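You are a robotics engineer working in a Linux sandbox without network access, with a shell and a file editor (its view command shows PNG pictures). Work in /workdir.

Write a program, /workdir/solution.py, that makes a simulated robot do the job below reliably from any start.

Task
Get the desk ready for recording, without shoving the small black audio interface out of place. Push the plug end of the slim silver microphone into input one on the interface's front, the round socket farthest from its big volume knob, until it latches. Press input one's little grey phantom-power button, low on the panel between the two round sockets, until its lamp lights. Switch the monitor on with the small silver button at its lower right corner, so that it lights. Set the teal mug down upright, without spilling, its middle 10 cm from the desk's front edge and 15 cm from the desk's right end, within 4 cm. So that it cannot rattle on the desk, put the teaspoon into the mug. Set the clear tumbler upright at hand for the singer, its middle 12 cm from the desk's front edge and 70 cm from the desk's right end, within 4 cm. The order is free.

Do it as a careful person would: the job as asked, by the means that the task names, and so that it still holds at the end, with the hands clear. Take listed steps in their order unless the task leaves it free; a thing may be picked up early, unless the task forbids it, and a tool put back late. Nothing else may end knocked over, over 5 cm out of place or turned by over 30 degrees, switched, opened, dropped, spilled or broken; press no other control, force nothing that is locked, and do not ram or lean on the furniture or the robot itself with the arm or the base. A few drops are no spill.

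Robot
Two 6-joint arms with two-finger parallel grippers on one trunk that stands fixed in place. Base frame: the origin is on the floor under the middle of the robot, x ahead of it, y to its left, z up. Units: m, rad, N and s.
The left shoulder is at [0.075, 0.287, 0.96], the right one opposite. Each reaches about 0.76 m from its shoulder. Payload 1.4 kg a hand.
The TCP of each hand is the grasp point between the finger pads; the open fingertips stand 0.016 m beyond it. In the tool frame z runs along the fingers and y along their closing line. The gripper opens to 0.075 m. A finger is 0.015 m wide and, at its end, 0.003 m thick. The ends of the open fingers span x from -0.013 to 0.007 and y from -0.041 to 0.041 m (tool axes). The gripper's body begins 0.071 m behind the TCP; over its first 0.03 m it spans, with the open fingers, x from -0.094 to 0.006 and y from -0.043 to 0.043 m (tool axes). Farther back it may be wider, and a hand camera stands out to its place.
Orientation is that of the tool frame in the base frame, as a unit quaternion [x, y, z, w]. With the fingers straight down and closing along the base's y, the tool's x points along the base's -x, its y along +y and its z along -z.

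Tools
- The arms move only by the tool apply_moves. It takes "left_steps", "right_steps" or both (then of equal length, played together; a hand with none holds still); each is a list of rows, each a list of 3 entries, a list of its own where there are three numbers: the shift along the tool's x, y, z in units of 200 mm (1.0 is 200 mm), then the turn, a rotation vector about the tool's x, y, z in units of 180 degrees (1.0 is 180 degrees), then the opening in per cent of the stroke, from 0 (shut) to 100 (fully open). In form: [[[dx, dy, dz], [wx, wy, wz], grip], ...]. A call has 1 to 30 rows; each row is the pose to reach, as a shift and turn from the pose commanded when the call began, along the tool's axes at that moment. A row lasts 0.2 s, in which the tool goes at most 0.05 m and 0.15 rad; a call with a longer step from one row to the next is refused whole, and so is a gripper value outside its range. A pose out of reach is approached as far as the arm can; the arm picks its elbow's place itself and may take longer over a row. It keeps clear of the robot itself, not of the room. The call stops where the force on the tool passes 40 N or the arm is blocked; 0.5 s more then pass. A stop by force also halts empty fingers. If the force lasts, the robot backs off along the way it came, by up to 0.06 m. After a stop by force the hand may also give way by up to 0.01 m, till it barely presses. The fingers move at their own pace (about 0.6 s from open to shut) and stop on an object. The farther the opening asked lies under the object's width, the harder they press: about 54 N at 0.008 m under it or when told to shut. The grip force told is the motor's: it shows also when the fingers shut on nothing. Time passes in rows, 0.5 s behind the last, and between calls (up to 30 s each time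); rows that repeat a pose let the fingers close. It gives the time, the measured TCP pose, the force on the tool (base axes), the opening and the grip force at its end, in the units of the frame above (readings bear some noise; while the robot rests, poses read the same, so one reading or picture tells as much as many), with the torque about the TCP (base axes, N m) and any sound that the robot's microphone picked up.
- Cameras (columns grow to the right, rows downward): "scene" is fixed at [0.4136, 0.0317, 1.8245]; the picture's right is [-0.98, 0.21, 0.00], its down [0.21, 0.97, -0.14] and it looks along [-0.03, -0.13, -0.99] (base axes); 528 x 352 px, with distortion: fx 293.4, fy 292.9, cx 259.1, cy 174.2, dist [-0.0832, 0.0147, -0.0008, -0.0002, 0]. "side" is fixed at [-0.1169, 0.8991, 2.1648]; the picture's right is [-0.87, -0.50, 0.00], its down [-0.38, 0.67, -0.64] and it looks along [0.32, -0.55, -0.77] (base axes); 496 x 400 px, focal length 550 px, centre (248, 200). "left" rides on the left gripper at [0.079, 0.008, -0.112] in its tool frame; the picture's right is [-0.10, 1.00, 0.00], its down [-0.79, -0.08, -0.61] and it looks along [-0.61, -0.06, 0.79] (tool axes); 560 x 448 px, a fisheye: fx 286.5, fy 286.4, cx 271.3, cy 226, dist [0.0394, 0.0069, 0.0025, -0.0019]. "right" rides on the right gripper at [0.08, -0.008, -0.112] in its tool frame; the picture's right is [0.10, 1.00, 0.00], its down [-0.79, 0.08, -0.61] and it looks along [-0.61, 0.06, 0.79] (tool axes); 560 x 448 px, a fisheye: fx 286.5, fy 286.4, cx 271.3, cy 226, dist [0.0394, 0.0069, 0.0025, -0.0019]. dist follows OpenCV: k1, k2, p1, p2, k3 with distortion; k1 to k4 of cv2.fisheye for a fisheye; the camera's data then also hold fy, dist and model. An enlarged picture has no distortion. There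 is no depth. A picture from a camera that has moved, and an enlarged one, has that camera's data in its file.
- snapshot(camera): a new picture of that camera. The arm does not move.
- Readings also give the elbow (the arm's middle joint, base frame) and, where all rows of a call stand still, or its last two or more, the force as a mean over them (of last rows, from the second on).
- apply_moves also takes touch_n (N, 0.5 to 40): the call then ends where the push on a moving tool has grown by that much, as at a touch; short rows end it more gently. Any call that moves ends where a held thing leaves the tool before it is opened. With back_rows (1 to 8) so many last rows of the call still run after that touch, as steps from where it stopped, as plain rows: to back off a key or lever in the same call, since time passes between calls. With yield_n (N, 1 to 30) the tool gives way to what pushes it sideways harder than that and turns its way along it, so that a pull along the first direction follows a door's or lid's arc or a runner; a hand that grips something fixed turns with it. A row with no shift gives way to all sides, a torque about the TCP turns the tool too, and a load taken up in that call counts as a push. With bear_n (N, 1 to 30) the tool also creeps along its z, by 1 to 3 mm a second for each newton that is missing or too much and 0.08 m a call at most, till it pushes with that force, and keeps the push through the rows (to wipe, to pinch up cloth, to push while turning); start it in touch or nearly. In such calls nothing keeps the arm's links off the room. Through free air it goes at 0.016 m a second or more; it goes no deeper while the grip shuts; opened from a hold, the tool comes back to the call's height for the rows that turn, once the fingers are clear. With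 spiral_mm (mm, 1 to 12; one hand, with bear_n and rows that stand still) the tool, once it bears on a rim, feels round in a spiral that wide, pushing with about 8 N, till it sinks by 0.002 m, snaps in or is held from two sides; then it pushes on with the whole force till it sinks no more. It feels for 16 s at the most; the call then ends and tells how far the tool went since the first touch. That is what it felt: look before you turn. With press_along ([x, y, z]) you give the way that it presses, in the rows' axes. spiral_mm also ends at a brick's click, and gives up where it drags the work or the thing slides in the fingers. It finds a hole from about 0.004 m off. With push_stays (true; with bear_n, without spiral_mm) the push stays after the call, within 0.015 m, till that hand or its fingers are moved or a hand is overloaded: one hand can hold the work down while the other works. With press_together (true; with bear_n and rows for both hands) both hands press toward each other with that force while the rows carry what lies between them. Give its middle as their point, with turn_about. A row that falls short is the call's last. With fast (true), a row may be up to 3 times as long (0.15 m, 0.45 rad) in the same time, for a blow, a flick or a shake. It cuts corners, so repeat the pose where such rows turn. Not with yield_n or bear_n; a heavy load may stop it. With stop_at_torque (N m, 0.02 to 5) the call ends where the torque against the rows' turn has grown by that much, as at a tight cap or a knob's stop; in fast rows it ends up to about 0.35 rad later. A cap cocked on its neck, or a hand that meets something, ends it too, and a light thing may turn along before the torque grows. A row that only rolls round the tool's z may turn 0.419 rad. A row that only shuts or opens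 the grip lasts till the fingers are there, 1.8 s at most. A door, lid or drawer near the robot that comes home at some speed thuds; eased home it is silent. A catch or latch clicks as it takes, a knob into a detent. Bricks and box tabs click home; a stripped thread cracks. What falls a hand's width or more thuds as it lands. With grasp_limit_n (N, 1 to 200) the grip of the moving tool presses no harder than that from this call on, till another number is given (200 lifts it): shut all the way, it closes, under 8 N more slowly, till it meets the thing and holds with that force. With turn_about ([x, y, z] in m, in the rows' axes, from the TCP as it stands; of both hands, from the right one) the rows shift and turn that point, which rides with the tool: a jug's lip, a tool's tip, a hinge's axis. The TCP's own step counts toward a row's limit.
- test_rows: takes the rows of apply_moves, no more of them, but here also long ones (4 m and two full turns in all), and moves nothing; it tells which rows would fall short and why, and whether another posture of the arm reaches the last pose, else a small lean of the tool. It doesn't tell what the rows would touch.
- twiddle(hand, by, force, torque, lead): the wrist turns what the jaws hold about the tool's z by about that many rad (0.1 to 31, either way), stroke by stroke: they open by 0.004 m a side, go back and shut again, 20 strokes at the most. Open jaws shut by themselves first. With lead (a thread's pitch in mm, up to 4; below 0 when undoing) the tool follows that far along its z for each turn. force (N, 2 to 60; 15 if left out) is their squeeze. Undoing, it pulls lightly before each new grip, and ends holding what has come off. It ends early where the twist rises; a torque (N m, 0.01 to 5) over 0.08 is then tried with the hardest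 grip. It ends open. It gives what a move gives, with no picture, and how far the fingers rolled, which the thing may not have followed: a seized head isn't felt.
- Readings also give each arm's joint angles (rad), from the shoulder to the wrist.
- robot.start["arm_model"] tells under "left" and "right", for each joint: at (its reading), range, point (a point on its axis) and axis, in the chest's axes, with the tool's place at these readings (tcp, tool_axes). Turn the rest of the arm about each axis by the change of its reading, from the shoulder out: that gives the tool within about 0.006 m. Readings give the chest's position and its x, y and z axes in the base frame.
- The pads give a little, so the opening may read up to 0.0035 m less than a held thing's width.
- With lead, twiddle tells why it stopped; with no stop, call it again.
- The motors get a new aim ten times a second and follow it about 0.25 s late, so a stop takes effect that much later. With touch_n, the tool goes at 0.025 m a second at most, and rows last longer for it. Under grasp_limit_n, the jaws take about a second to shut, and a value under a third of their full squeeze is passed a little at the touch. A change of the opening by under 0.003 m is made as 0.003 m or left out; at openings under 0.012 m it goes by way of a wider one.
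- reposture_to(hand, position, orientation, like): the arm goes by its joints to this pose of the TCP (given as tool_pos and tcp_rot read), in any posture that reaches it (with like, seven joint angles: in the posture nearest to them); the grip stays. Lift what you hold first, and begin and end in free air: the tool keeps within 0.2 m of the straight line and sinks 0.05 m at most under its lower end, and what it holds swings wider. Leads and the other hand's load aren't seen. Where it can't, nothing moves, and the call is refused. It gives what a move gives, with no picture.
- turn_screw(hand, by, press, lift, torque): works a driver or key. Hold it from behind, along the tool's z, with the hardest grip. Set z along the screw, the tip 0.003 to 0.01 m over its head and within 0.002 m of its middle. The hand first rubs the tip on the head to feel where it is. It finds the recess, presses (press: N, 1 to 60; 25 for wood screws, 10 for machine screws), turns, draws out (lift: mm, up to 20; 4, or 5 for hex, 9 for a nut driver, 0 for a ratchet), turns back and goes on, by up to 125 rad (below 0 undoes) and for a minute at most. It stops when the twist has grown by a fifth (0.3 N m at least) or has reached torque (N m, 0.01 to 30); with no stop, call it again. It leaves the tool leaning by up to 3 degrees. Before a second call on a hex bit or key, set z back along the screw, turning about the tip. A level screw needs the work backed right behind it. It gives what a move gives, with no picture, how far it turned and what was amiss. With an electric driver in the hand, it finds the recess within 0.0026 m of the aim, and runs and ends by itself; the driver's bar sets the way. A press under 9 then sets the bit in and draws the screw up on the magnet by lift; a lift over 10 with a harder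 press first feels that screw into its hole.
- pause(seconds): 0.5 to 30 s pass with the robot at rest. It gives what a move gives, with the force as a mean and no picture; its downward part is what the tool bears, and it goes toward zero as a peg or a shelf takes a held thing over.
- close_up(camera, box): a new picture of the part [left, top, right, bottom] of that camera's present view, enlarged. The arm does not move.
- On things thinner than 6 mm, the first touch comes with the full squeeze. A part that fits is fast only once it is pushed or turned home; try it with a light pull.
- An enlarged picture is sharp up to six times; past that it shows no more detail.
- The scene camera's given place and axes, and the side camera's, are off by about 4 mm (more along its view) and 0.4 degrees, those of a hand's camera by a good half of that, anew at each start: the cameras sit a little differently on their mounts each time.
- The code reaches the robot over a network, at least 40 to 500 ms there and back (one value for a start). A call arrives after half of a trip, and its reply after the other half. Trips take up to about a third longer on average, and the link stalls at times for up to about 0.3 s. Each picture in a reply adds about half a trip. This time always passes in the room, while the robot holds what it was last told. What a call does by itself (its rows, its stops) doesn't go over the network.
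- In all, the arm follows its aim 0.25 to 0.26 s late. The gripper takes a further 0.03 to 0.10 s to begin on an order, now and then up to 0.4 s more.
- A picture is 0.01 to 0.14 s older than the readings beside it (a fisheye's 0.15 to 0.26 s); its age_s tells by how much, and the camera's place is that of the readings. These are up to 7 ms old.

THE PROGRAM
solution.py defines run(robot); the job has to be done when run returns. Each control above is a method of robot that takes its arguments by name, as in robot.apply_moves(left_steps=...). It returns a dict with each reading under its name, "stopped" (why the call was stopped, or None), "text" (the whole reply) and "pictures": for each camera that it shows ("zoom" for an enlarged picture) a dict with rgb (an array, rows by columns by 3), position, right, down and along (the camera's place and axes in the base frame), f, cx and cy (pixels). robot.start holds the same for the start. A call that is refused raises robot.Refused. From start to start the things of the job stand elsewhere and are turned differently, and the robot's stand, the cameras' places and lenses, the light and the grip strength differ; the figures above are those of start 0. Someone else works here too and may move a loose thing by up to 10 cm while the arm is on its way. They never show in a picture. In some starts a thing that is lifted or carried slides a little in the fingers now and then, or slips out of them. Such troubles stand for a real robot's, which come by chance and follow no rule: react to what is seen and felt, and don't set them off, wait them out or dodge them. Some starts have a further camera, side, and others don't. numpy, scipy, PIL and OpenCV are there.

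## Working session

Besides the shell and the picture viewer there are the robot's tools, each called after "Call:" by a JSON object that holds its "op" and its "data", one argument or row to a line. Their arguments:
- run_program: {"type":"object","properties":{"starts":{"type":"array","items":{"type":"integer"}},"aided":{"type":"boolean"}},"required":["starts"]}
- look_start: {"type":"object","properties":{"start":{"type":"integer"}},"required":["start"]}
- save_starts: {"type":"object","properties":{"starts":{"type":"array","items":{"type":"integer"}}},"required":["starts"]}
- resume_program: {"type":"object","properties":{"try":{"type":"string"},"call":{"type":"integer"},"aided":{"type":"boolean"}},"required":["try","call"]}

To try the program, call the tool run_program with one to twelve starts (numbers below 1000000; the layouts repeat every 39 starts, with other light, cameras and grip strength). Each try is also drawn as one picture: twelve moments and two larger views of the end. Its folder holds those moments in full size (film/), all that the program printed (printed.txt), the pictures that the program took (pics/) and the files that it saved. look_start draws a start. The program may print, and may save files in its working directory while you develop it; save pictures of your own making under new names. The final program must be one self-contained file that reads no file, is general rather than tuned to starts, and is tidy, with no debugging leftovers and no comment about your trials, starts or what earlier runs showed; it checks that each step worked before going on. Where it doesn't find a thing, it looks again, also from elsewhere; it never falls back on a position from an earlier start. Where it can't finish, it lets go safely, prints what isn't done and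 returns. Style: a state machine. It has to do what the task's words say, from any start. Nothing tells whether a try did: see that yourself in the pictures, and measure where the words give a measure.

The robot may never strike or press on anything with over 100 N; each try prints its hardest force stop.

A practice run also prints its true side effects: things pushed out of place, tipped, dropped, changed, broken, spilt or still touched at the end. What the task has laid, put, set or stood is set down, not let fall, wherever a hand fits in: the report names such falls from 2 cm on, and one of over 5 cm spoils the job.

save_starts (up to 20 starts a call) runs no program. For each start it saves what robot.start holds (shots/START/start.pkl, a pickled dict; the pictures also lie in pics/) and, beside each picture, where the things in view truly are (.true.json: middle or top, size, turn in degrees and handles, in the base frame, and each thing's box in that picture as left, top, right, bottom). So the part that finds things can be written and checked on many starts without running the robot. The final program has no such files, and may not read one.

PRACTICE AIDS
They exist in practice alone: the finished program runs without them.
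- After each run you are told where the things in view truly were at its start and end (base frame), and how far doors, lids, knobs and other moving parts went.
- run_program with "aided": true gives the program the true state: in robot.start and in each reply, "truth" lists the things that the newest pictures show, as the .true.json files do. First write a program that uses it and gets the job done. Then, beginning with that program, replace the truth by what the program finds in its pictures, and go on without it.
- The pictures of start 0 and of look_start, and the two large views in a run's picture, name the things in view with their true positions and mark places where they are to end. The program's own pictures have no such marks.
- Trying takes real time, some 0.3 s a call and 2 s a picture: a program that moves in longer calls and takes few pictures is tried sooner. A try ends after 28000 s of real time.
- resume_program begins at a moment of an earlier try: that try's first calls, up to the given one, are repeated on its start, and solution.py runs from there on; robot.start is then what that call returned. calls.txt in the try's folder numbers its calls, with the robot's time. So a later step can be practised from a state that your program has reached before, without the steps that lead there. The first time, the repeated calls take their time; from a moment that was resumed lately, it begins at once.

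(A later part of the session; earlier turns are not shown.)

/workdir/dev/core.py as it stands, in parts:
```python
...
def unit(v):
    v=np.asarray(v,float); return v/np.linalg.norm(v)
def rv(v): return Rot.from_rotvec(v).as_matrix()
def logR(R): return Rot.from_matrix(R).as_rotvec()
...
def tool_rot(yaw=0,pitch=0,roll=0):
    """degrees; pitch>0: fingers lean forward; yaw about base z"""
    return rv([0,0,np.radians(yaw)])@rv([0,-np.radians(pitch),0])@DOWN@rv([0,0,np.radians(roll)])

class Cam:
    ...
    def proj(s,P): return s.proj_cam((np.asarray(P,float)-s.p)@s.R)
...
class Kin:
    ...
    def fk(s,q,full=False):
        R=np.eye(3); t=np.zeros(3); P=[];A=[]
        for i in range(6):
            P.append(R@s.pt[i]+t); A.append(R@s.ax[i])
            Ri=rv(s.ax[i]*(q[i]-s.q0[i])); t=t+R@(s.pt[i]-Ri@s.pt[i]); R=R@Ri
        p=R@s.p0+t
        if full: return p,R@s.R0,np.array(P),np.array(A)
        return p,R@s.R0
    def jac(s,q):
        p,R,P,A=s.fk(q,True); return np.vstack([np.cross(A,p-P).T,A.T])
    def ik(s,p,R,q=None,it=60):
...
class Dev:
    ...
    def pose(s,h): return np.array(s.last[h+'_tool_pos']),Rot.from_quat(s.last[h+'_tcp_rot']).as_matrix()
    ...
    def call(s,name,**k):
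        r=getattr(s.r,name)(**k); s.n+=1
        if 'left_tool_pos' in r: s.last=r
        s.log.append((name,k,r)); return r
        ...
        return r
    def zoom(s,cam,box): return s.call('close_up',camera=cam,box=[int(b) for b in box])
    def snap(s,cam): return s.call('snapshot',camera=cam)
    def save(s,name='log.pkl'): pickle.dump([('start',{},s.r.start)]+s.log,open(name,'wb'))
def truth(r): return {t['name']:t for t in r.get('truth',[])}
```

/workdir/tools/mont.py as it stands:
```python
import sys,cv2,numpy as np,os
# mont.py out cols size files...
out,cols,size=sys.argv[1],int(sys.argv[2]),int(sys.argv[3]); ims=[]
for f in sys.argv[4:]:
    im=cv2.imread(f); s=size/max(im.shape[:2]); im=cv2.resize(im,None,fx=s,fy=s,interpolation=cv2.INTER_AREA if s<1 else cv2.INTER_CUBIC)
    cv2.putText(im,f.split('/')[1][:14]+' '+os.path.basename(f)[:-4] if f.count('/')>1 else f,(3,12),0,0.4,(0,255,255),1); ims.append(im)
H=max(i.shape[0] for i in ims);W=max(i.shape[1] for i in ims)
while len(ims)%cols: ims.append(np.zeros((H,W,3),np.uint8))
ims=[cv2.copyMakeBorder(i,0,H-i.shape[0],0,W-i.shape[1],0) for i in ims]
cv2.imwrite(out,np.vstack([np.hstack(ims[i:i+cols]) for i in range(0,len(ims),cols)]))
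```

View /workdir/view/a.png

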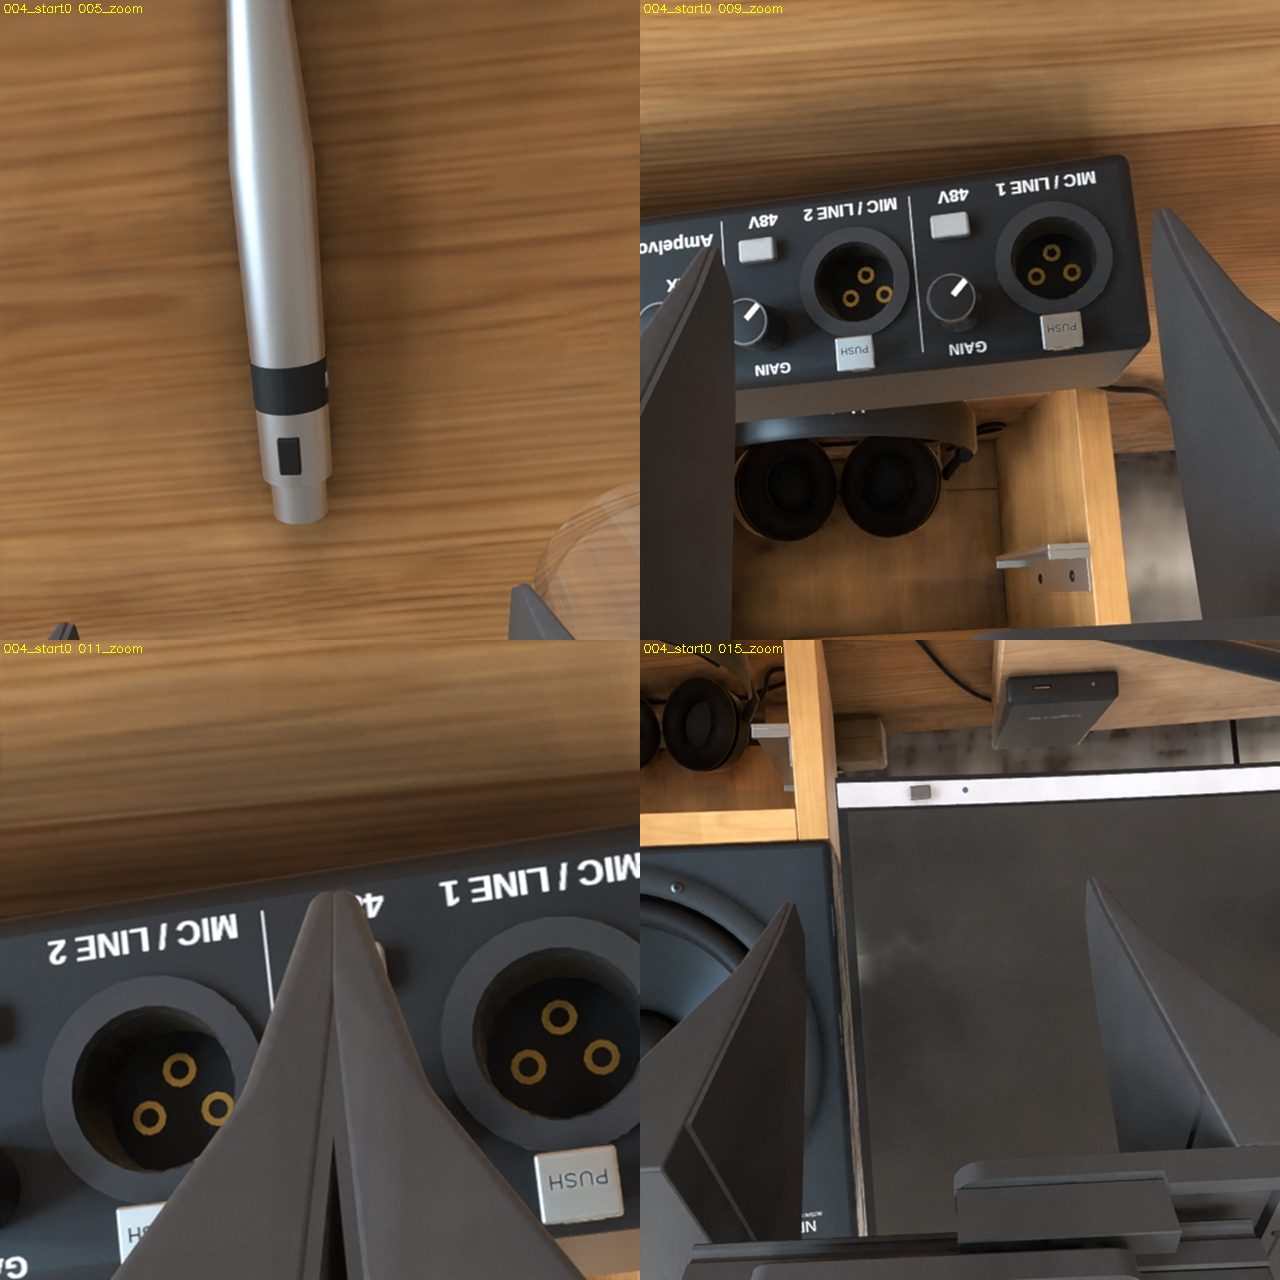

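```bash
cd /workdir; cat >> dev/core.py <<'E'
def _cgo(s,h,p,R=None,grip=None,speed=0.04,wspeed=0.13,hold=0,quiet=True,**kw):
    """move the tracked command to p,R"""
    p0,R0=s.cmd[h]; R=R0 if R is None else R; p=np.asarray(p,float)
    if grip is not None: s.grip[h]=grip
    d=R0.T@(p-p0); w=logR(R0.T@R)
    n=int(max(1,np.ceil(np.linalg.norm(d)/speed),np.ceil(np.linalg.norm(w)/wspeed)))
    rows=[[(d*min(i,n)/n/0.2).tolist(),(w*min(i,n)/n/np.pi).tolist(),s.grip[h]] for i in range(1,n+hold+1)]
    r=s.call('apply_moves',**{h+'_steps':rows},**kw); s.cmd[h]=(p,R); r['cmd']=(h,p,R)
    if r['stopped'] or not quiet:
        p1,R1=s.pose(h)
        print(f'#{s.n} t={r["time"]:.1f} cgo',h,p,'err mm',np.round((p1-p)*1e3,1),'deg',np.round(np.degrees(logR(R1@R.T)),2),'F',r[h+'_wrist_force'],'w',r[h+'_gripper_width'],r['stopped'])
    return r
Dev.cgo=_cgo
E
cat > dev/e2.py <<'E'
def run(robot):
    d=Dev(robot); T=truth(robot.start); rng=np.random.default_rng(1)
    c=np.array(T['audio interface']['centre']); o=c-[0.555,-0.057,0.761]
    try:
        d.cgo('right',[0.3,-0.45,1.0])
        d.cgo('left',o+[0.40,0.0,0.90],tool_rot(0,20))
        for p,y,a,ro in [([0.43,0.0,0.80],0,35,0),([0.40,-0.04,0.80],0,35,0),([0.42,0.04,0.81],-15,35,0),([0.42,-0.04,0.81],25,35,0),([0.42,0.0,0.86],0,15,0),([0.40,0.0,0.82],0,50,0),([0.38,0.0,0.82],0,0,0),([0.42,0.0,0.82],0,30,25),([0.42,0.0,0.82],0,30,-25),([0.43,0.0,0.80],0,35,0)]:
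            d.cgo('left',o+p,tool_rot(y,a,ro),hold=2)
            cam=Cam(d.snap('left')['pictures']['left'])
            u=cam.proj(o+[0.492,-0.02,0.768])
            d.zoom('left',[u[0]-110,u[1]-110,u[0]+110,u[1]+110])
        p0=o+[0.38,0.05,0.86]
        for i in range(50):
            sc=[1,0.3,0.1][i%3] if i>10 else 1
            if sc==1: p=p0+rng.uniform(-1,1,3)*0.04; R=rv(rng.uniform(-1,1,3)*0.2)@tool_rot(0,30)
            else: p=p+rng.uniform(-1,1,3)*0.04*sc; R=rv(rng.uniform(-1,1,3)*0.2*sc)@R
            d.cgo('left',p,R,hold=2)
        d.cgo('left',o+[0.36,0.08,0.77],tool_rot(0,30),grip=0,hold=3)
        for z in np.r_[np.arange(0.76,0.69,-0.005),np.arange(0.69,0.77,0.01)]:
            r=d.cgo('left',o+[0.36,0.08,z],hold=2,quiet=False)
            if r['stopped']: break
        d.cgo('left',o+[0.36,0.08,0.85],hold=2,quiet=False)
    finally: d.save()
E
cat dev/core.py dev/e2.py > solution.py
```

```text
(no output)
```

Call:
{"op": "run_program", "data": {
  "starts": [0,3],
  "aided": true
}}

```text
start 0: the program ran to its end; ended at 131 s after 96 calls; force stops 1, the hardest at 40 N; side effects: none; picture: runs/005_start0/film.png
truly, at the start (base frame, m): audio interface middle [0.555, -0.057, 0.761], turned -84.0 degrees; mug middle [0.394, -0.339, 0.775], turned 103.0 degrees; desk front top [0.385, 0.25, 0.728], turned -90.0 degrees; teaspoon middle [0.336, -0.147, 0.735], turned 14.0 degrees; tumbler middle [0.449, 0.307, 0.774], turned -91.0 degrees; condenser microphone middle [0.332, 0.2, 0.738], turned -90.0 degrees; input one gain knob middle [0.48, 0.003, 0.78], turned to 0.0 degrees (shut 0.0, open 270.0); input two gain knob middle [0.484, -0.04, 0.781], turned to 0.0 degrees (shut 0.0, open 270.0); monitor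 mix knob middle [0.487, -0.059, 0.78], turned to 135.0 degrees (shut 0.0, open 270.0); main volume knob middle [0.492, -0.129, 0.776], turned to 45.0 degrees (shut 0.0, open 270.0); memory card middle [0.546, 0.182, 0.729], turned -78.0 degrees; headphone volume knob middle [0.497, -0.158, 0.783], turned to 0.0 degrees (shut 0.0, open 270.0); headphone plug middle [0.502, -0.158, 0.755], turned -84.0 degrees
truly, at the end (base frame, m): audio interface middle [0.555, -0.057, 0.761], turned -84.0 degrees; input one phantom power button middle [0.482, 0.003, 0.762], slid to -0.0 (shut 0.0, open 0.002); mug middle [0.394, -0.339, 0.775], turned 103.0 degrees; desk front top [0.385, 0.25, 0.728], turned -90.0 degrees; teaspoon middle [0.336, -0.147, 0.735], turned 14.0 degrees; tumbler middle [0.449, 0.307, 0.774], turned -91.0 degrees; input one release tab middle [0.48, 0.024, 0.787], turned to -0.0 degrees (shut 0.0, open 30.0); input one gain knob middle [0.48, 0.003, 0.78], turned to 0.0 degrees (shut 0.0, open 270.0); input two release tab middle [0.484, -0.018, 0.788], turned to -0.0 degrees (shut 0.0, open 30.0); condenser microphone middle [0.332, 0.2, 0.738], turned -90.0 degrees; input two gain knob middle [0.484, -0.04, 0.781], turned to 0.0 degrees (shut 0.0, open 270.0); input two phantom power button middle [0.486, -0.04, 0.763], slid to -0.0 (shut 0.0, open 0.002); monitor mix knob middle [0.487, -0.059, 0.78], turned to 135.0 degrees (shut 0.0, open 270.0); memory card middle [0.546, 0.182, 0.729], turned -78.0 degrees; main volume knob middle [0.492, -0.129, 0.776], turned to 45.0 degrees (shut 0.0, open 270.0); headphone volume knob middle [0.497, -0.158, 0.783], turned to 0.0 degrees (shut 0.0, open 270.0)
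truly, parts that move: input one gain knob turns from 0 (shut) to 270 (open) degrees: 0 at the start, 0 to 0 on the way, 0 at the end; input two gain knob turns from 0 (shut) to 270 (open) degrees: 0 at the start, 0 to 0 on the way, 0 at the end; monitor mix knob turns from 0 (shut) to 270 (open) degrees: 135 at the start, 135 to 135 on the way, 135 at the end; main volume knob turns from 0 (shut) to 270 (open) degrees: 45 at the start, 45 to 45 on the way, 45 at the end; headphone volume knob turns from 0 (shut) to 270 (open) degrees: 0 at the start, 0 to 0 on the way, 0 at the end; enter key slides from 0 (shut) to 2 (open) mm: -0 at the start, -0 to -0 on the way, -0 at the end; keypad point key slides from 0 (shut) to 2 (open) mm: -0 at the start, -0 to -0 on the way, -0 at the end; input one phantom power button slides from 0 (shut) to 2 (open) mm: -0 at the start, -0 to -0 on the way, -0 at the end
#84 t=113.9 cgo left [0.36 0.08 0.76] err mm [1.1 0.6 3.4] deg [ 0.02 -0.27  0.36] F [0.1, 1.1, 0.7] w 0.0 None
#85 t=115.3 cgo left [0.36  0.08  0.755] err mm [1.3 0.  3.5] deg [-0.06 -0.38  0.22] F [-0.2, 0.5, 1.4] w 0.0 None
#86 t=116.7 cgo left [0.36 0.08 0.75] err mm [ 2.3 -0.7  3.6] deg [-0.2  -0.49  0.3 ] F [0.1, 0.2, 1.8] w 0.0 None
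#87 t=118.0 cgo left [0.36  0.08  0.745] err mm [ 1.8 -1.1  4.1] deg [-0.17 -0.49  0.19] F [0.5, 0.1, 2.4] w 0.0 None
#88 t=119.4 cgo left [0.36 0.08 0.74] err mm [ 1.9 -0.7  4.7] deg [-0.17 -0.49  0.19] F [0.7, 0.7, 2.8] w 0.0 None
#89 t=120.8 cgo left [0.36  0.08  0.735] err mm [ 2.  -0.5  9.4] deg [-0.17 -0.49  0.19] F [-1.0, 0.7, 7.6] w 0.0 None
#90 t=122.1 cgo left [0.36 0.08 0.73] err mm [ 1.8 -0.6 14.2] deg [ 0.08 -0.74  0.14] F [-3.9, 2.3, 12.0] w 0.0 None
#91 t=123.5 cgo left [0.36  0.08  0.725] err mm [ 2.4 -0.1 18.7] deg [ 0.36 -0.85 -0.02] F [-6.2, 3.0, 17.3] w 0.0 None
#92 t=124.9 cgo left [0.36 0.08 0.72] err mm [ 2.3 -0.2 23.3] deg [ 0.89 -1.21 -0.24] F [-8.7, 4.4, 22.5] w 0.0 None
#93 t=126.3 cgo left [0.36  0.08  0.715] err mm [ 2.2 -0.2 27.9] deg [ 1.31 -1.43 -0.48] F [-12.6, 6.9, 27.6] w 0.0 None
#94 t=127.6 cgo left [0.36 0.08 0.71] err mm [ 2.  -0.2 32.4] deg [ 1.49 -1.47 -0.67] F [-13.8, 5.6, 32.0] w 0.0 None
#95 t=128.8 cgo left [0.36  0.08  0.705] err mm [ 1.1  3.5 39.7] deg [ 3.13 -1.35 -1.06] F [0.1, -1.0, 3.5] w 0.0 stopped in row 3 (left hand): the force on the tool passed its limit at 40 N (the readings are from after the stop); the commanded pose is now the measured one
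#96 t=130.8 cgo left [0.36 0.08 0.85] err mm [-1.9  0.3 28.4] deg [ 2.85 -0.74 -0.9 ] F [-0.7, 0.9, -1.8] w 0.0 None

start 3: the program ran to its end; ended at 108 s after 96 calls; force stops 1, the hardest at 40 N; side effects: none; picture: runs/005_start3/film.png
truly, at the start (base frame, m): audio interface middle [0.555, -0.057, 0.761], turned -84.0 degrees; mug middle [0.483, -0.253, 0.775], turned -113.0 degrees; desk front top [0.385, 0.25, 0.728], turned -90.0 degrees; teaspoon middle [0.317, -0.22, 0.735], turned -112.0 degrees; tumbler middle [0.419, 0.319, 0.774], turned 52.0 degrees; condenser microphone middle [0.332, 0.2, 0.738], turned -90.0 degrees; input one gain knob middle [0.48, 0.003, 0.78], turned to 0.0 degrees (shut 0.0, open 270.0); input two gain knob middle [0.484, -0.04, 0.781], turned to 0.0 degrees (shut 0.0, open 270.0); monitor mix knob middle [0.487, -0.059, 0.78], turned to 135.0 degrees (shut 0.0, open 270.0); memory card middle [0.546, 0.182, 0.729], turned -78.0 degrees; enter key middle [0.584, 0.24, 0.736], slid to -0.0 (shut 0.0, open 0.002); keypad point key middle [0.584, 0.258, 0.736], slid to -0.0 (shut 0.0, open 0.002); main volume knob middle [0.492, -0.129, 0.776], turned to 45.0 degrees (shut 0.0, open 270.0); keypad zero key middle [0.583, 0.284, 0.736], slid to -0.0 (shut 0.0, open 0.002); keypad equals key middle [0.603, 0.241, 0.738], slid to -0.0 (shut 0.0, open 0.002); keypad three key middle [0.603, 0.258, 0.738], slid to -0.0 (shut 0.0, open 0.002)
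truly, at the end (base frame, m): audio interface middle [0.555, -0.057, 0.761], turned -84.0 degrees; input one phantom power button middle [0.482, 0.003, 0.762], slid to -0.0 (shut 0.0, open 0.002); mug middle [0.483, -0.253, 0.775], turned -113.0 degrees; desk front top [0.385, 0.25, 0.728], turned -90.0 degrees; teaspoon middle [0.317, -0.22, 0.735], turned -112.0 degrees; tumbler middle [0.419, 0.319, 0.774], turned 52.0 degrees; input one release tab middle [0.48, 0.024, 0.787], turned to -0.0 degrees (shut 0.0, open 30.0); input one gain knob middle [0.48, 0.003, 0.78], turned to 0.0 degrees (shut 0.0, open 270.0); condenser microphone middle [0.332, 0.2, 0.738], turned -90.0 degrees; input two release tab middle [0.484, -0.018, 0.788], turned to -0.0 degrees (shut 0.0, open 30.0); input two gain knob middle [0.484, -0.04, 0.781], turned to 0.0 degrees (shut 0.0, open 270.0); input two phantom power button middle [0.486, -0.04, 0.763], slid to -0.0 (shut 0.0, open 0.002); monitor mix knob middle [0.487, -0.059, 0.78], turned to 135.0 degrees (shut 0.0, open 270.0); memory card middle [0.546, 0.182, 0.729], turned -78.0 degrees; main volume knob middle [0.492, -0.129, 0.776], turned to 45.0 degrees (shut 0.0, open 270.0); headphone volume knob middle [0.497, -0.158, 0.783], turned to 0.0 degrees (shut 0.0, open 270.0)
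truly, parts that move: input one gain knob turns from 0 (shut) to 270 (open) degrees: 0 at the start, 0 to 0 on the way, 0 at the end; input two gain knob turns from 0 (shut) to 270 (open) degrees: 0 at the start, 0 to 0 on the way, 0 at the end; monitor mix knob turns from 0 (shut) to 270 (open) degrees: 135 at the start, 135 to 135 on the way, 135 at the end; enter key slides from 0 (shut) to 2 (open) mm: -0 at the start, -0 to -0 on the way, -0 at the end; keypad point key slides from 0 (shut) to 2 (open) mm: -0 at the start, -0 to -0 on the way, -0 at the end; main volume knob turns from 0 (shut) to 270 (open) degrees: 45 at the start, 45 to 45 on the way, 45 at the end; keypad zero key slides from 0 (shut) to 2 (open) mm: -0 at the start, -0 to -0 on the way, -0 at the end; keypad equals key slides from 0 (shut) to 2 (open) mm: -0 at the start, -0 to -0 on the way, -0 at the end
#84 t=93.6 cgo left [0.36 0.08 0.76] err mm [-0.2  3.3  1.5] deg [-0.01 -0.02  0.47] F [-1.3, 1.4, 0.9] w 0.0 None
#85 t=94.8 cgo left [0.36  0.08  0.755] err mm [0.5 3.1 2.5] deg [-0.01 -0.02  0.47] F [-1.2, 1.2, 2.8] w 0.0 None
#86 t=95.9 cgo left [0.36 0.08 0.75] err mm [0.5 1.8 2.4] deg [-0.09 -0.13  0.33] F [-0.1, 1.5, 2.4] w 0.0 None
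#87 t=97.1 cgo left [0.36  0.08  0.745] err mm [1.1 1.2 3.2] deg [-0.09 -0.27  0.33] F [0.5, 1.3, 2.1] w 0.0 None
#88 t=98.2 cgo left [0.36 0.08 0.74] err mm [1.1 1.3 7.9] deg [-0.06 -0.16  0.22] F [-2.5, 1.2, 6.2] w 0.0 None
#89 t=99.4 cgo left [0.36  0.08  0.735] err mm [ 1.1  1.3 12.7] deg [-0.06 -0.16  0.22] F [-3.5, 3.1, 11.0] w 0.0 None
#90 t=100.6 cgo left [0.36 0.08 0.73] err mm [ 1.2  1.6 17.3] deg [ 0.33 -0.49  0.09] F [-6.0, 3.8, 15.5] w 0.0 None
#91 t=101.7 cgo left [0.36  0.08  0.725] err mm [ 1.4  2.  21.5] deg [ 0.8  -0.85  0.1 ] F [-7.7, 4.9, 20.3] w 0.0 None
#92 t=102.9 cgo left [0.36 0.08 0.72] err mm [ 1.6  2.2 26.1] deg [ 1.   -0.96 -0.21] F [-9.6, 5.0, 24.2] w 0.0 None
#93 t=104.0 cgo left [0.36  0.08  0.715] err mm [ 1.3  2.1 30.7] deg [ 1.43 -1.1  -0.45] F [-11.4, 6.5, 29.8] w 0.0 None
#94 t=105.2 cgo left [0.36 0.08 0.71] err mm [ 0.6  2.8 33.6] deg [ 1.93 -1.1  -0.55] F [-15.1, 6.8, 33.5] w 0.0 None
#95 t=106.1 cgo left [0.36  0.08  0.705] err mm [-0.5  4.7 42.9] deg [ 3.46 -0.99 -0.97] F [-0.5, -0.1, 4.9] w 0.0 stopped in row 2 (left hand): the force on the tool passed its limit at 40 N (the readings are from after the stop); the commanded pose is now the measured one
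#96 t=107.9 cgo left [0.36 0.08 0.85] err mm [-3.1  1.1 30.5] deg [ 3.07 -0.38 -0.84] F [-1.0, 1.1, -1.1] w 0.0 None
```

```bash
ls /workdir/runs
```

```text
003_start5
004_start0
005_start0
005_start3
```

```bash
cd /workdir; cat > dev/a2.py <<'E'
import sys; sys.path.insert(0,'/workdir/dev')
from core import *
import matplotlib
E
cat > dev/a2.py <<'E'
import sys; sys.path.insert(0,'/workdir/dev')
from core import *
for run in ['005_start0','005_start3']:
    L=pickle.load(open(f'/workdir/runs/{run}/log.pkl','rb'))
    K=Kin(L[0][2]['arm_model']['left'])
    D=[];qp=None
    for name,k,r in L[:-2]:
        if 'cmd' not in r or r['cmd'][0]!='left': continue
        q=np.array(r['left_joint angles'])[[0,1,3,4,5,6]]
        pm=np.array(r['left_tool_pos']);Rm=Rot.from_quat(r['left_tcp_rot']).as_matrix()
        pf,Rf=K.fk(q)
        qm,_=K.ik(pm,Rm,q); qc,_=K.ik(r['cmd'][1],r['cmd'][2],q)
        tau=K.jac(q).T@np.r_[r['left_wrist_force'],r['left_moment']]
        D.append((qc-qm,tau,qm-(qp if qp is not None else qm),pf-pm,logR(Rf@Rm.T),qm-q)); qp=qm
    e,tau,dq,dp,dr,qq=[np.array(x) for x in zip(*D)]
    print('fk err',np.abs(dp).max(0),np.abs(dr).max(0),'q-qik',np.abs(qq).max(0))
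    for j in range(6):
        A=np.c_[e[:,j],np.ones(len(e))]; c=np.linalg.lstsq(A,tau[:,j],rcond=None)[0]
        f=slice(0,61); mv=np.abs(dq[f,j])>0.03
        ee=e[f,j][mv]; s=np.sign(dq[f,j][mv])
        print(j,'kp',c.round(2),'res',(A@c-tau[:,j]).std().round(3),' e when +: %.4f±%.4f  when -: %.4f±%.4f'%(ee[s>0].mean(),ee[s>0].std(),ee[s<0].mean(),ee[s<0].std()))
    if run=='005_start0':
        for i in range(20,50): print((dq[i]*1e3).round(0),(e[i]*1e3).round(0))
E
python3 dev/a2.py; python3 tools/mont.py view/a.png 4 400 runs/005_start0/pics/*_zoom.png
```

```text
fk err [0.0006 0.0009 0.0006] [0.0024 0.0026 0.0032] q-qik [0.0019 0.0028 0.0038 0.0047 0.0032 0.0026]
0 kp [-52.75  -0.05] res 0.349  e when +: 0.0024±0.0017  when -: -0.0021±0.0019
1 kp [-57.9   -0.03] res 0.934  e when +: 0.0111±0.0042  when -: -0.0134±0.0027
2 kp [-99.29   0.06] res 0.677  e when +: 0.0082±0.0052  when -: -0.0098±0.0058
3 kp [-4.29  0.12] res 0.753  e when +: 0.0059±0.0039  when -: -0.0064±0.0052
4 kp [-8.61  0.03] res 0.155  e when +: 0.0080±0.0030  when -: -0.0049±0.0026
5 kp [-9.05 -0.02] res 0.109  e when +: 0.0052±0.0024  when -: -0.0042±0.0023
[  11.  248. -487.  403. -201.  -50.] [  3.  16. -15.   5.  -3.  -4.]
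[  -7.   -1.   74. -148.  -46.  -86.] [-7.  4.  2. -6. -8. -3.]
[ 4.  2. -2.  7. 11. -0.] [ 1. -4.  6. -3.  6.  3.]
[-204.  -81.  192. -290. -134.  121.] [  0. -15.  15. -18.  -4.   6.]
[-51.  -6.   1.   1. -75. -50.] [ -2.  -5. -10.  -0.  -5.  -5.]
[ -2.  -1. -15.  -1. -12.  -6.] [-1. -2. -6. -2. -4. -3.]
[ 140.  -61.  251. -347.  128.  -74.] [  2. -14.  11. -12.   8.  -4.]
[ 10. -12.  18.  13.   9.  -3.] [  5. -10.   3.   5.   9.  -2.]
[ -5.  -3.   1.  -1.  -7. -18.] [ -3. -10.  -3.   7.  -3.  -2.]
[ -28.   92. -110.   30.   66.  101.] [-0.  3. -1.  2.  9.  8.]
[  3.  36. -51.  21.  -4.  14.] [-2.  7. -5.  7. -6.  2.]
[-4.  0. -1.  1. -6. -2.] [ -6.  -4.   8.  -3. -10.  -7.]
[ 150. -137.  169.   65.   99.   38.] [  5. -14.  16.  -1.  10.   6.]
[-16.   3. -55.  83.  28.  15.] [-3.  4. -2.  7.  3. 10.]
[ -1.   2.   6. -21.   1.  -8.] [-3.  4. 10. -8.  3. -1.]
[-115.   22.  -31.   51.  -74. -328.] [ 0.  8. -7. 11. -2. -4.]
[  9.  45. -32.  -2.  62.  11.] [  5.  11. -11.  -0.   8.   2.]
[16. 10. -3.  2. 25. 26.] [  2.  11. -13.  10.   7.   4.]
[-45. -87.  31.   4. -66. 283.] [ -0. -13.   5.   4.  -1.  10.]
[-22. -57.  45.   5. -31. -14.] [ -4. -13.   7.   2.  -9.  -4.]
[ -6.   1.  -1.   2. -18.  -8.] [-4. -1.  3.  5. -8. -4.]
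[ 140.  165.  -54. -160.  233. -237.] [ 4.  9. -2. -6. 12. -1.]
[  -7.   42. -116.  106.    1.    5.] [ -7.  12. -13.   9.  -5.   2.]
[ -4.   1.   7. -12.  -1.  -1.] [-4.  8.  5. -8. -3. -1.]
[  -1.  -96.  -13.  270. -275.  254.] [ -6.  -9.  -3.  -0. -10.   1.]
[-49.   1. -13.   3. -67. -58.] [-4. -5. -9.  3. -7. -3.]
[ 1. -6.  3.  4.  2. -1.] [ -3. -10.   1.   6.   1.   2.]
[179. -42.  85. -54. 369. 264.] [ 3. -7. -1.  5.  8.  4.]
[ 30.  -3.  53. -50.  28. -17.] [  4. -13.   7.  -8.  11.  -8.]
[19.  0. -1.  7. 21. 27.] [-0.  0. -2.  3.  3.  3.]
fk err [0.0008 0.0005 0.0006] [0.0029 0.0029 0.0032] q-qik [0.0017 0.0025 0.0032 0.0037 0.0027 0.003 ]
0 kp [-63.87   0.02] res 0.293  e when +: 0.0037±0.0013  when -: -0.0032±0.0015
1 kp [-59.04   0.07] res 0.835  e when +: 0.0117±0.0034  when -: -0.0099±0.0029
2 kp [-119.04   -0.36] res 0.664  e when +: 0.0034±0.0035  when -: -0.0127±0.0044
3 kp [-8.9   0.12] res 0.813  e when +: 0.0054±0.0050  when -: -0.0068±0.0042
4 kp [-9.09  0.03] res 0.185  e when +: 0.0074±0.0024  when -: -0.0049±0.0021
5 kp [-12.22  -0.03] res 0.114  e when +: 0.0051±0.0022  when -: -0.0061±0.0026
```

View /workdir/view/a.png

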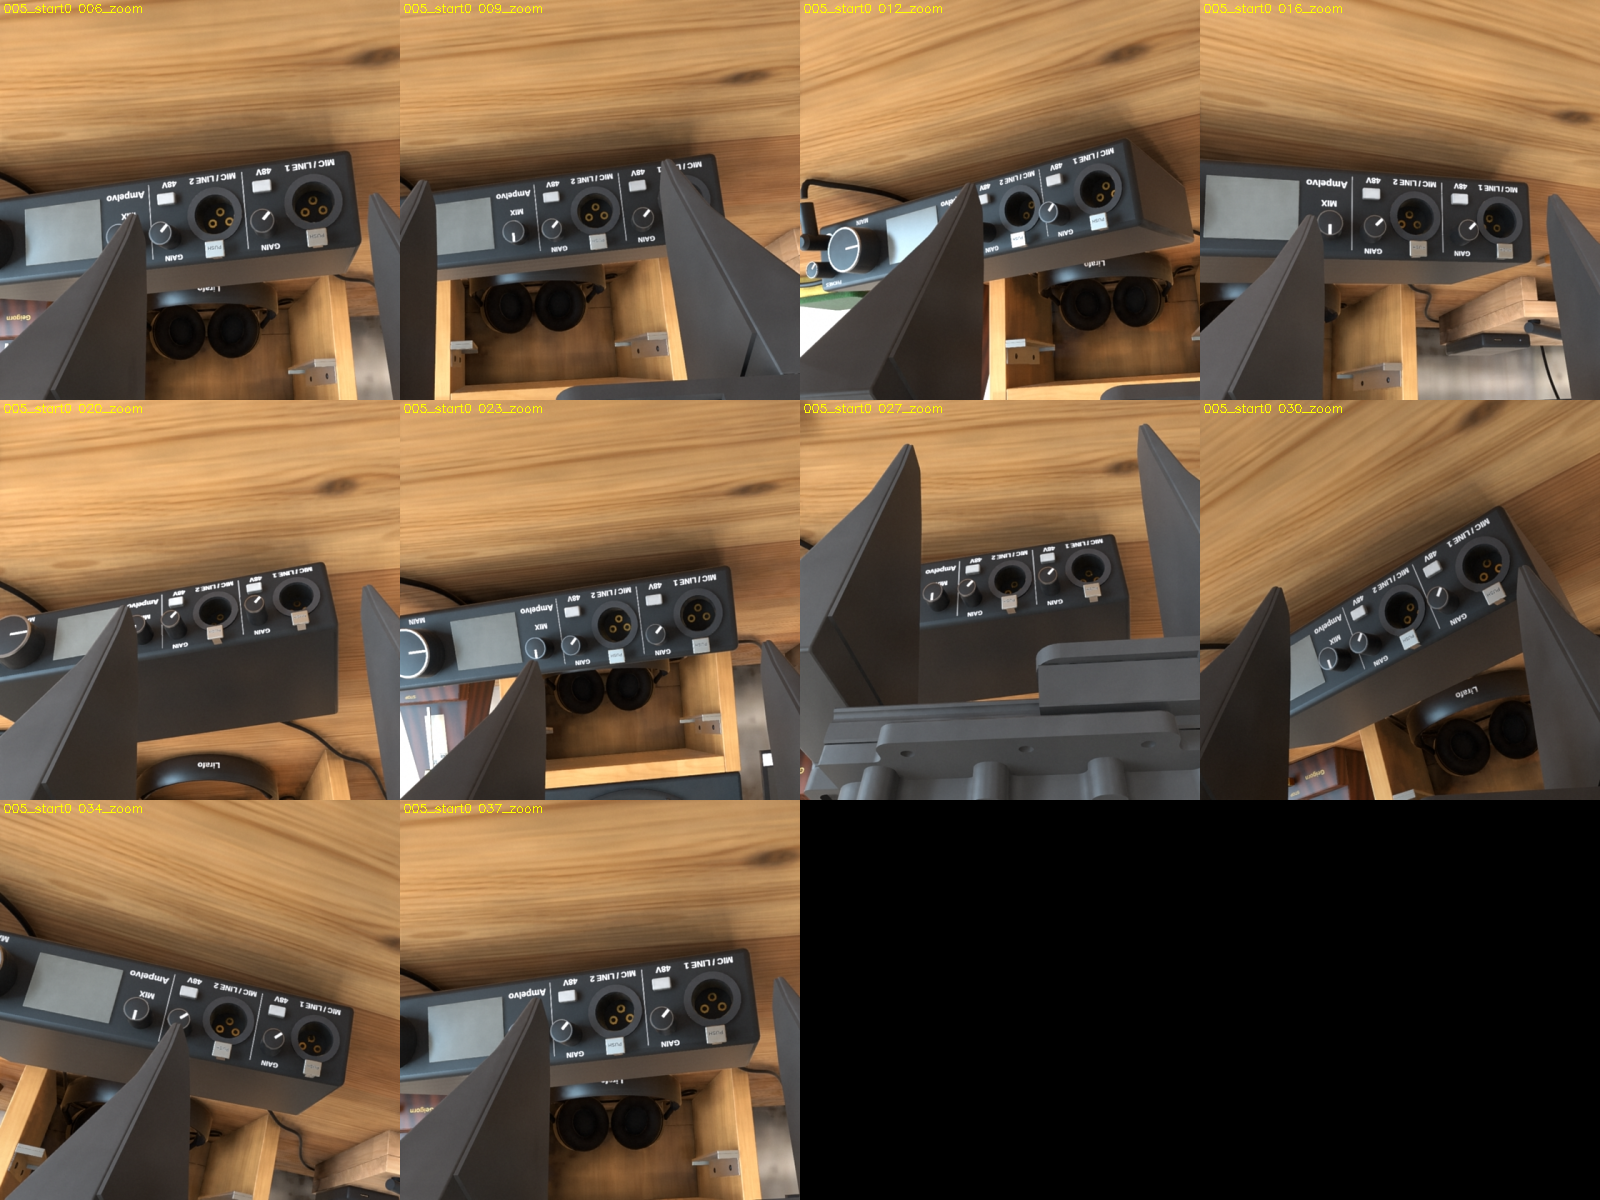

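```bash
cd /workdir; cat > dev/a3.py <<'E'
import sys; sys.path.insert(0,'/workdir/dev')
from core import *
for run in ['005_start0']:
    L=pickle.load(open(f'/workdir/runs/{run}/log.pkl','rb'))
    K=Kin(L[0][2]['arm_model']['left'])
    for name,k,r in L[-26:-2]:
        q=np.array(r['left_joint angles'])[[0,1,3,4,5,6]]
        pm=np.array(r['left_tool_pos']);Rm=Rot.from_quat(r['left_tcp_rot']).as_matrix()
        qm,_=K.ik(pm,Rm,q); qc,_=K.ik(r['cmd'][1],r['cmd'][2],q)
        tau=K.jac(q).T@np.r_[r['left_wrist_force'],r['left_moment']]
        print(((qc-qm)*1e3).round(0),tau.round(2),r['left_wrist_force'],r['left_moment'])
    print(L[-2][2]['text'])
E
python3 dev/a3.py; python3 tools/mont.py view/a.png 2 800 runs/005_start0/pics/0{37,23}_zoom.png
```

```text
[-0.  0. -2.  3.  3.  3.] [-0.6   0.12  0.54  0.34  0.19 -0.09] [0.2, 2.2, 0.0] [-0.07, 0.02, -0.05]
[ -4.  16. -16.  10.  -5.  -6.] [-0.26  0.52  1.44  1.02  0.12 -0.08] [-3.3, 2.8, -0.5] [0.02, -0.06, 0.01]
[ 1. -5. -2. -1.  6. -5.] [-0.19 -0.19 -0.76 -0.55  0.    0.07] [2.3, -1.1, 0.0] [-0.03, 0.09, 0.04]
[  2.  -2. -10.   3.   2.  -3.] [-0.11  0.72  0.82  0.35 -0.06  0.06] [-1.0, 0.8, -1.5] [-0.04, 0.04, 0.07]
[  4. -16.  14. -13.  13.   6.] [-0.05  0.01 -0.98 -0.58 -0.07 -0.01] [3.1, -1.9, -1.1] [0.02, 0.07, -0.08]
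[ -2. -13.   6.  -6.   1.  -9.] [ 0.06 -0.25 -1.04 -0.58 -0.1   0.03] [2.4, -1.9, -0.3] [0.0, 0.06, -0.05]
[  2.   8. -10.   9.   4.  -7.] [-0.73  0.3   1.07  0.57  0.29 -0.07] [-1.1, 3.2, 0.1] [-0.08, -0.01, 0.01]
[  2.  14. -13.   5.  10.   6.] [-0.75  1.11  2.18  1.21  0.16 -0.17] [-2.2, 4.7, -1.6] [-0.07, 0.04, -0.04]
[-7.  8. -2. -1. -8. -6.] [-0.06 -0.45 -0.87 -0.46  0.05  0.07] [1.5, -1.3, 0.7] [0.03, 0.03, 0.06]
[-6.  9. -8.  3. -3.  5.] [ 0.26  0.37  0.95  0.54 -0.13 -0.01] [-2.4, 1.2, -0.3] [-0.05, -0.03, -0.01]
[ -2. -14.   6.  -1.   1.   7.] [ 0.39  0.12 -1.38 -0.86 -0.17  0.08] [3.8, -3.8, -1.9] [0.12, 0.01, -0.02]
[ -3. -14.   9. -10.   5.  -7.] [ 0.6   0.15 -0.93 -0.56 -0.35  0.15] [2.2, -3.3, -1.6] [0.0, 0.06, 0.01]
[ 4. 14. -8.  7. -5. -3.] [-0.33  0.21  1.21  0.72  0.18 -0.1 ] [-2.4, 2.8, 1.2] [-0.03, -0.04, 0.01]
[ 1. 10.  1. -9. -5. -4.] [-0.37 -0.1   0.14  0.12  0.19 -0.04] [0.1, 1.1, 0.7] [0.02, 0.01, 0.02]
[ 0. 10.  1. -6. -5. -2.] [-0.13 -0.4  -0.11  0.01  0.09  0.  ] [-0.2, 0.5, 1.4] [-0.01, 0.0, 0.02]
[ 1.  9.  3. -4. -4. -3.] [-0.04 -0.55 -0.29 -0.03  0.07 -0.07] [0.1, 0.2, 1.8] [0.05, 0.06, -0.04]
[-1. 11.  2. -6. -5. -3.] [-0.17 -0.86 -0.6  -0.17  0.16 -0.  ] [0.5, 0.1, 2.4] [0.05, 0.03, 0.03]
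[ 0. 14.  1. -7. -4. -2.] [-0.34 -0.93 -0.55 -0.13  0.12 -0.04] [0.7, 0.7, 2.8] [-0.04, 0.13, -0.03]
[  1.  30.   2. -23.  -4.  -1.] [-0.01 -2.33 -0.99 -0.13  0.12 -0.  ] [-1.0, 0.7, 7.6] [-0.02, 0.13, 0.02]
[ -3.  46.   1. -39. -11.  -1.] [ 0.13 -3.16 -0.47  0.36  0.21 -0.09] [-3.9, 2.3, 12.0] [0.02, 0.13, 0.03]
[ -3.  60.   3. -55. -14.   4.] [ 0.42 -4.54 -0.61  0.54  0.24 -0.12] [-6.2, 3.0, 17.3] [0.03, 0.14, 0.04]
[ -8.  75.   3. -70. -25.   7.] [ 0.52 -5.79 -0.48  0.82  0.41 -0.17] [-8.7, 4.4, 22.5] [0.03, 0.1, 0.06]
[-12.  91.   3. -86. -32.  11.] [ 0.58 -6.77  0.28  1.39  0.55 -0.18] [-12.6, 6.9, 27.6] [-0.09, -0.02, 0.11]
[ -13.  107.    2. -101.  -34.   14.] [ 1.27 -8.14 -0.44  1.27  0.4  -0.21] [-13.8, 5.6, 32.0] [0.0, 0.1, 0.08]
time: 128.8
left_tool_pos: [0.3611, 0.0835, 0.7447]
left_tcp_rot: [0.016, 0.962, 0.024, 0.27]
left_wrist_force: [0.1, -1.0, 3.5]
left_mean force: [-17.66, 7.28, 36.1]
left_moment: [0.05, 0.04, -0.04]
left_gripper_width: 0.0
left_gripper_force: 0.1
left_joint angles: [0.728, 0.569, 0.0, 2.194, -0.023, 1.957, 0.616]
left_elbow: [0.1812, 0.192, 1.1829]
right_tool_pos: [0.2989, -0.4478, 0.9994]
right_tcp_rot: [0.0, 1.0, -0.006, -0.002]
right_wrist_force: [-0.3, -0.1, 0.0]
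right_mean force: [-1.18, 0.24, 0.1]
right_moment: [0.01, 0.01, 0.01]
right_gripper_width: 0.0749
right_gripper_force: 0.0
right_joint angles: [-0.475, 0.18, 0.0, 1.553, 1.407, 1.583, -0.475]
right_elbow: [0.1198, -0.331, 1.22]
left joints allow a turn about the tool's z of: [2.793, -1.396]
chest position: [0.0001, -0.0001, 0.9599]
chest axes: [[1.0, 0.0, 0.0], [0.0, 1.0, 0.0], [0.0, 0.0, 1.0]]
stops so far: 1, the hardest at 40 N
stopped in row 3 (left hand): the force on the tool passed its limit at 40 N (the readings are from after the stop); the commanded pose is now the measured one
```

View /workdir/view/a.png

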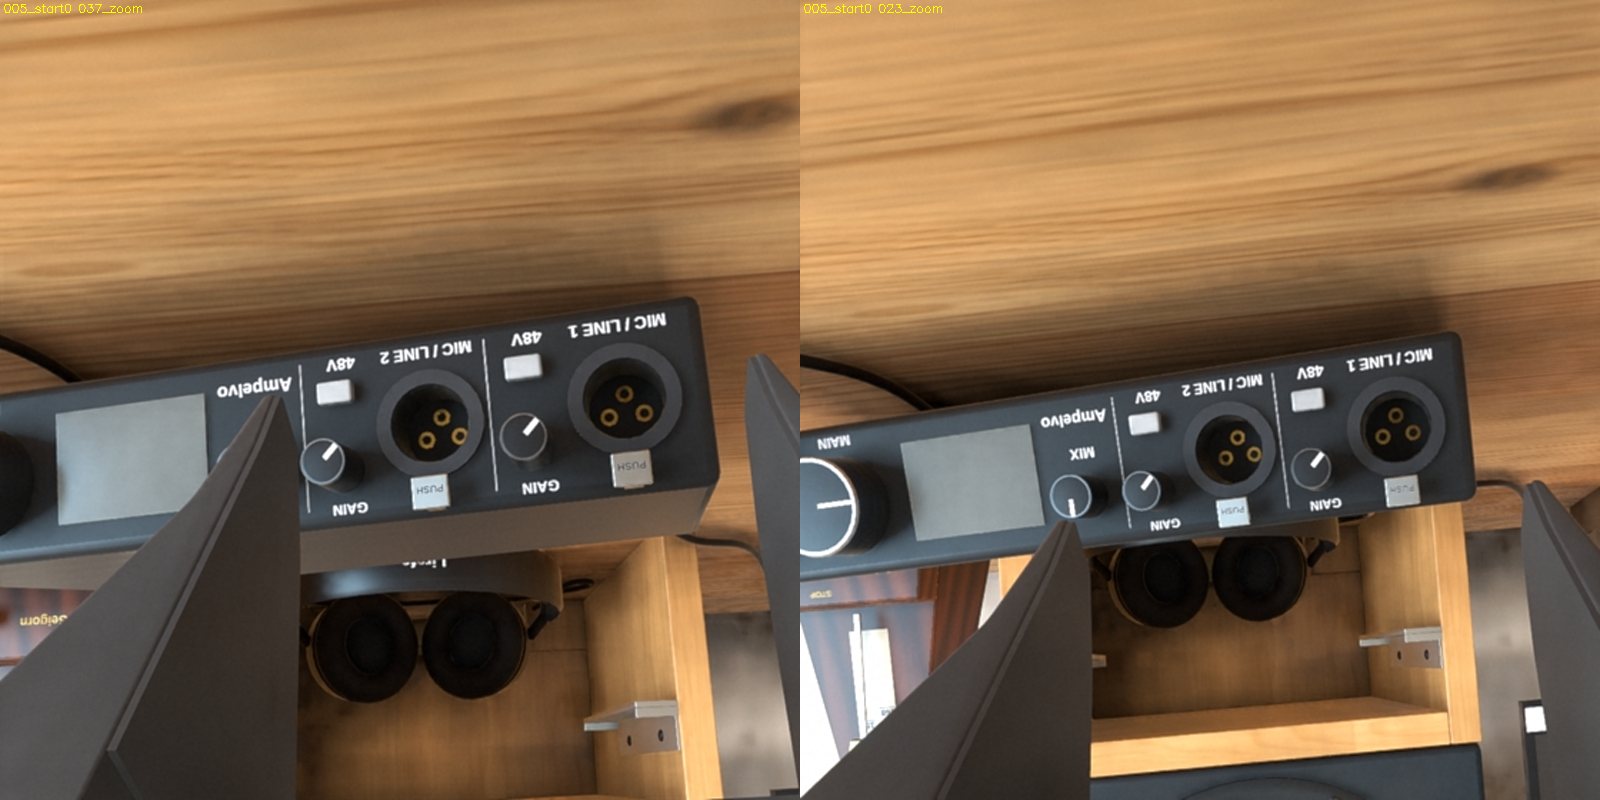

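```bash
cd /workdir; cat > dev/pan0.py <<'E'
import sys; sys.path.insert(0,'/workdir/dev')
from core import *
from scipy.optimize import least_squares
def zooms(run):
    L=pickle.load(open(f'/workdir/runs/{run}/log.pkl','rb'))
    return [Cam(r['pictures']['zoom']) for n,k,r in L if n=='close_up']
def rect(cam,R,t,a0=-20,a1=140,b0=-25,b1=28,s=10,n=0):
    A,B=np.meshgrid(np.arange(a0,a1,1/s),np.arange(b1,b0,-1/s))
    P=np.stack([A,B,0*A+n],-1)/1e3@R.T+t
    uv=cam.proj(P).astype(np.float32)
    return cv2.remap(cam.rgb,uv[...,0],uv[...,1],cv2.INTER_CUBIC)
if __name__=='__main__':
    C=zooms('005_start0'); cam=C[-1]
    px=np.array([[484,339],[497,491],[301,365],[309,513],[204,394],[56,413],[59,524]])*0.7
    def obj(x):
        h,w,l0,l1,lb,lt=x[6:12]
        return np.array([[31,-h,0],[31,h,0],[74,-h,0],[74,h,0],[l0,lb,0],[l1,lb,0],[l1,lt,0]])/1e3
    n=-unit([0.98,0.1,-0.16]); a=unit(np.cross([0,0,1],n)); R0=np.c_[a,np.cross(n,a),n]; t0=np.array([0.484,0.026,0.771])
    f=lambda x: np.r_[(cam.proj(obj(x)@(rv(x[:3])@R0).T+t0+x[3:6])-px).ravel(),x[:3]*3]
    x=least_squares(f,[0,0,0,0,0,0,17,0,100,140,-13,13]).x; print(x,f(x))
    R=rv(x[:3])@R0;t=t0+x[3:6]; pickle.dump((R,t),open('/workdir/dev/p0.pkl','wb'))
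    im=rect(cam,R,t)[:,:,::-1].copy()
    for A in range(-20,140,10): cv2.putText(im,str(A),((A+20)*10,12),0,0.4,(0,255,255)); cv2.line(im,((A+20)*10,0),((A+20)*10,20),(0,255,255))
    for B in range(-20,28,5): cv2.putText(im,str(B),(0,(28-B)*10),0,0.4,(0,255,255)); cv2.line(im,(0,(28-B)*10),(30,(28-B)*10),(0,255,255))
    cv2.imwrite('/workdir/view/a.png',im)
E
python3 dev/pan0.py
```

```text
[   -0.0124     0.0081     0.0063    -0.0014     0.0008    -0.0005    17.1335 -1564.7915    98.0166   135.9928   -13.4989    13.1825] [-0.0886  0.18    0.1431  0.2879 -0.2686 -0.1614  0.204  -0.3215 -0.0533 -0.3908  0.2873  0.3969 -0.2286  0.0047 -0.0372  0.0242  0.0189]
```

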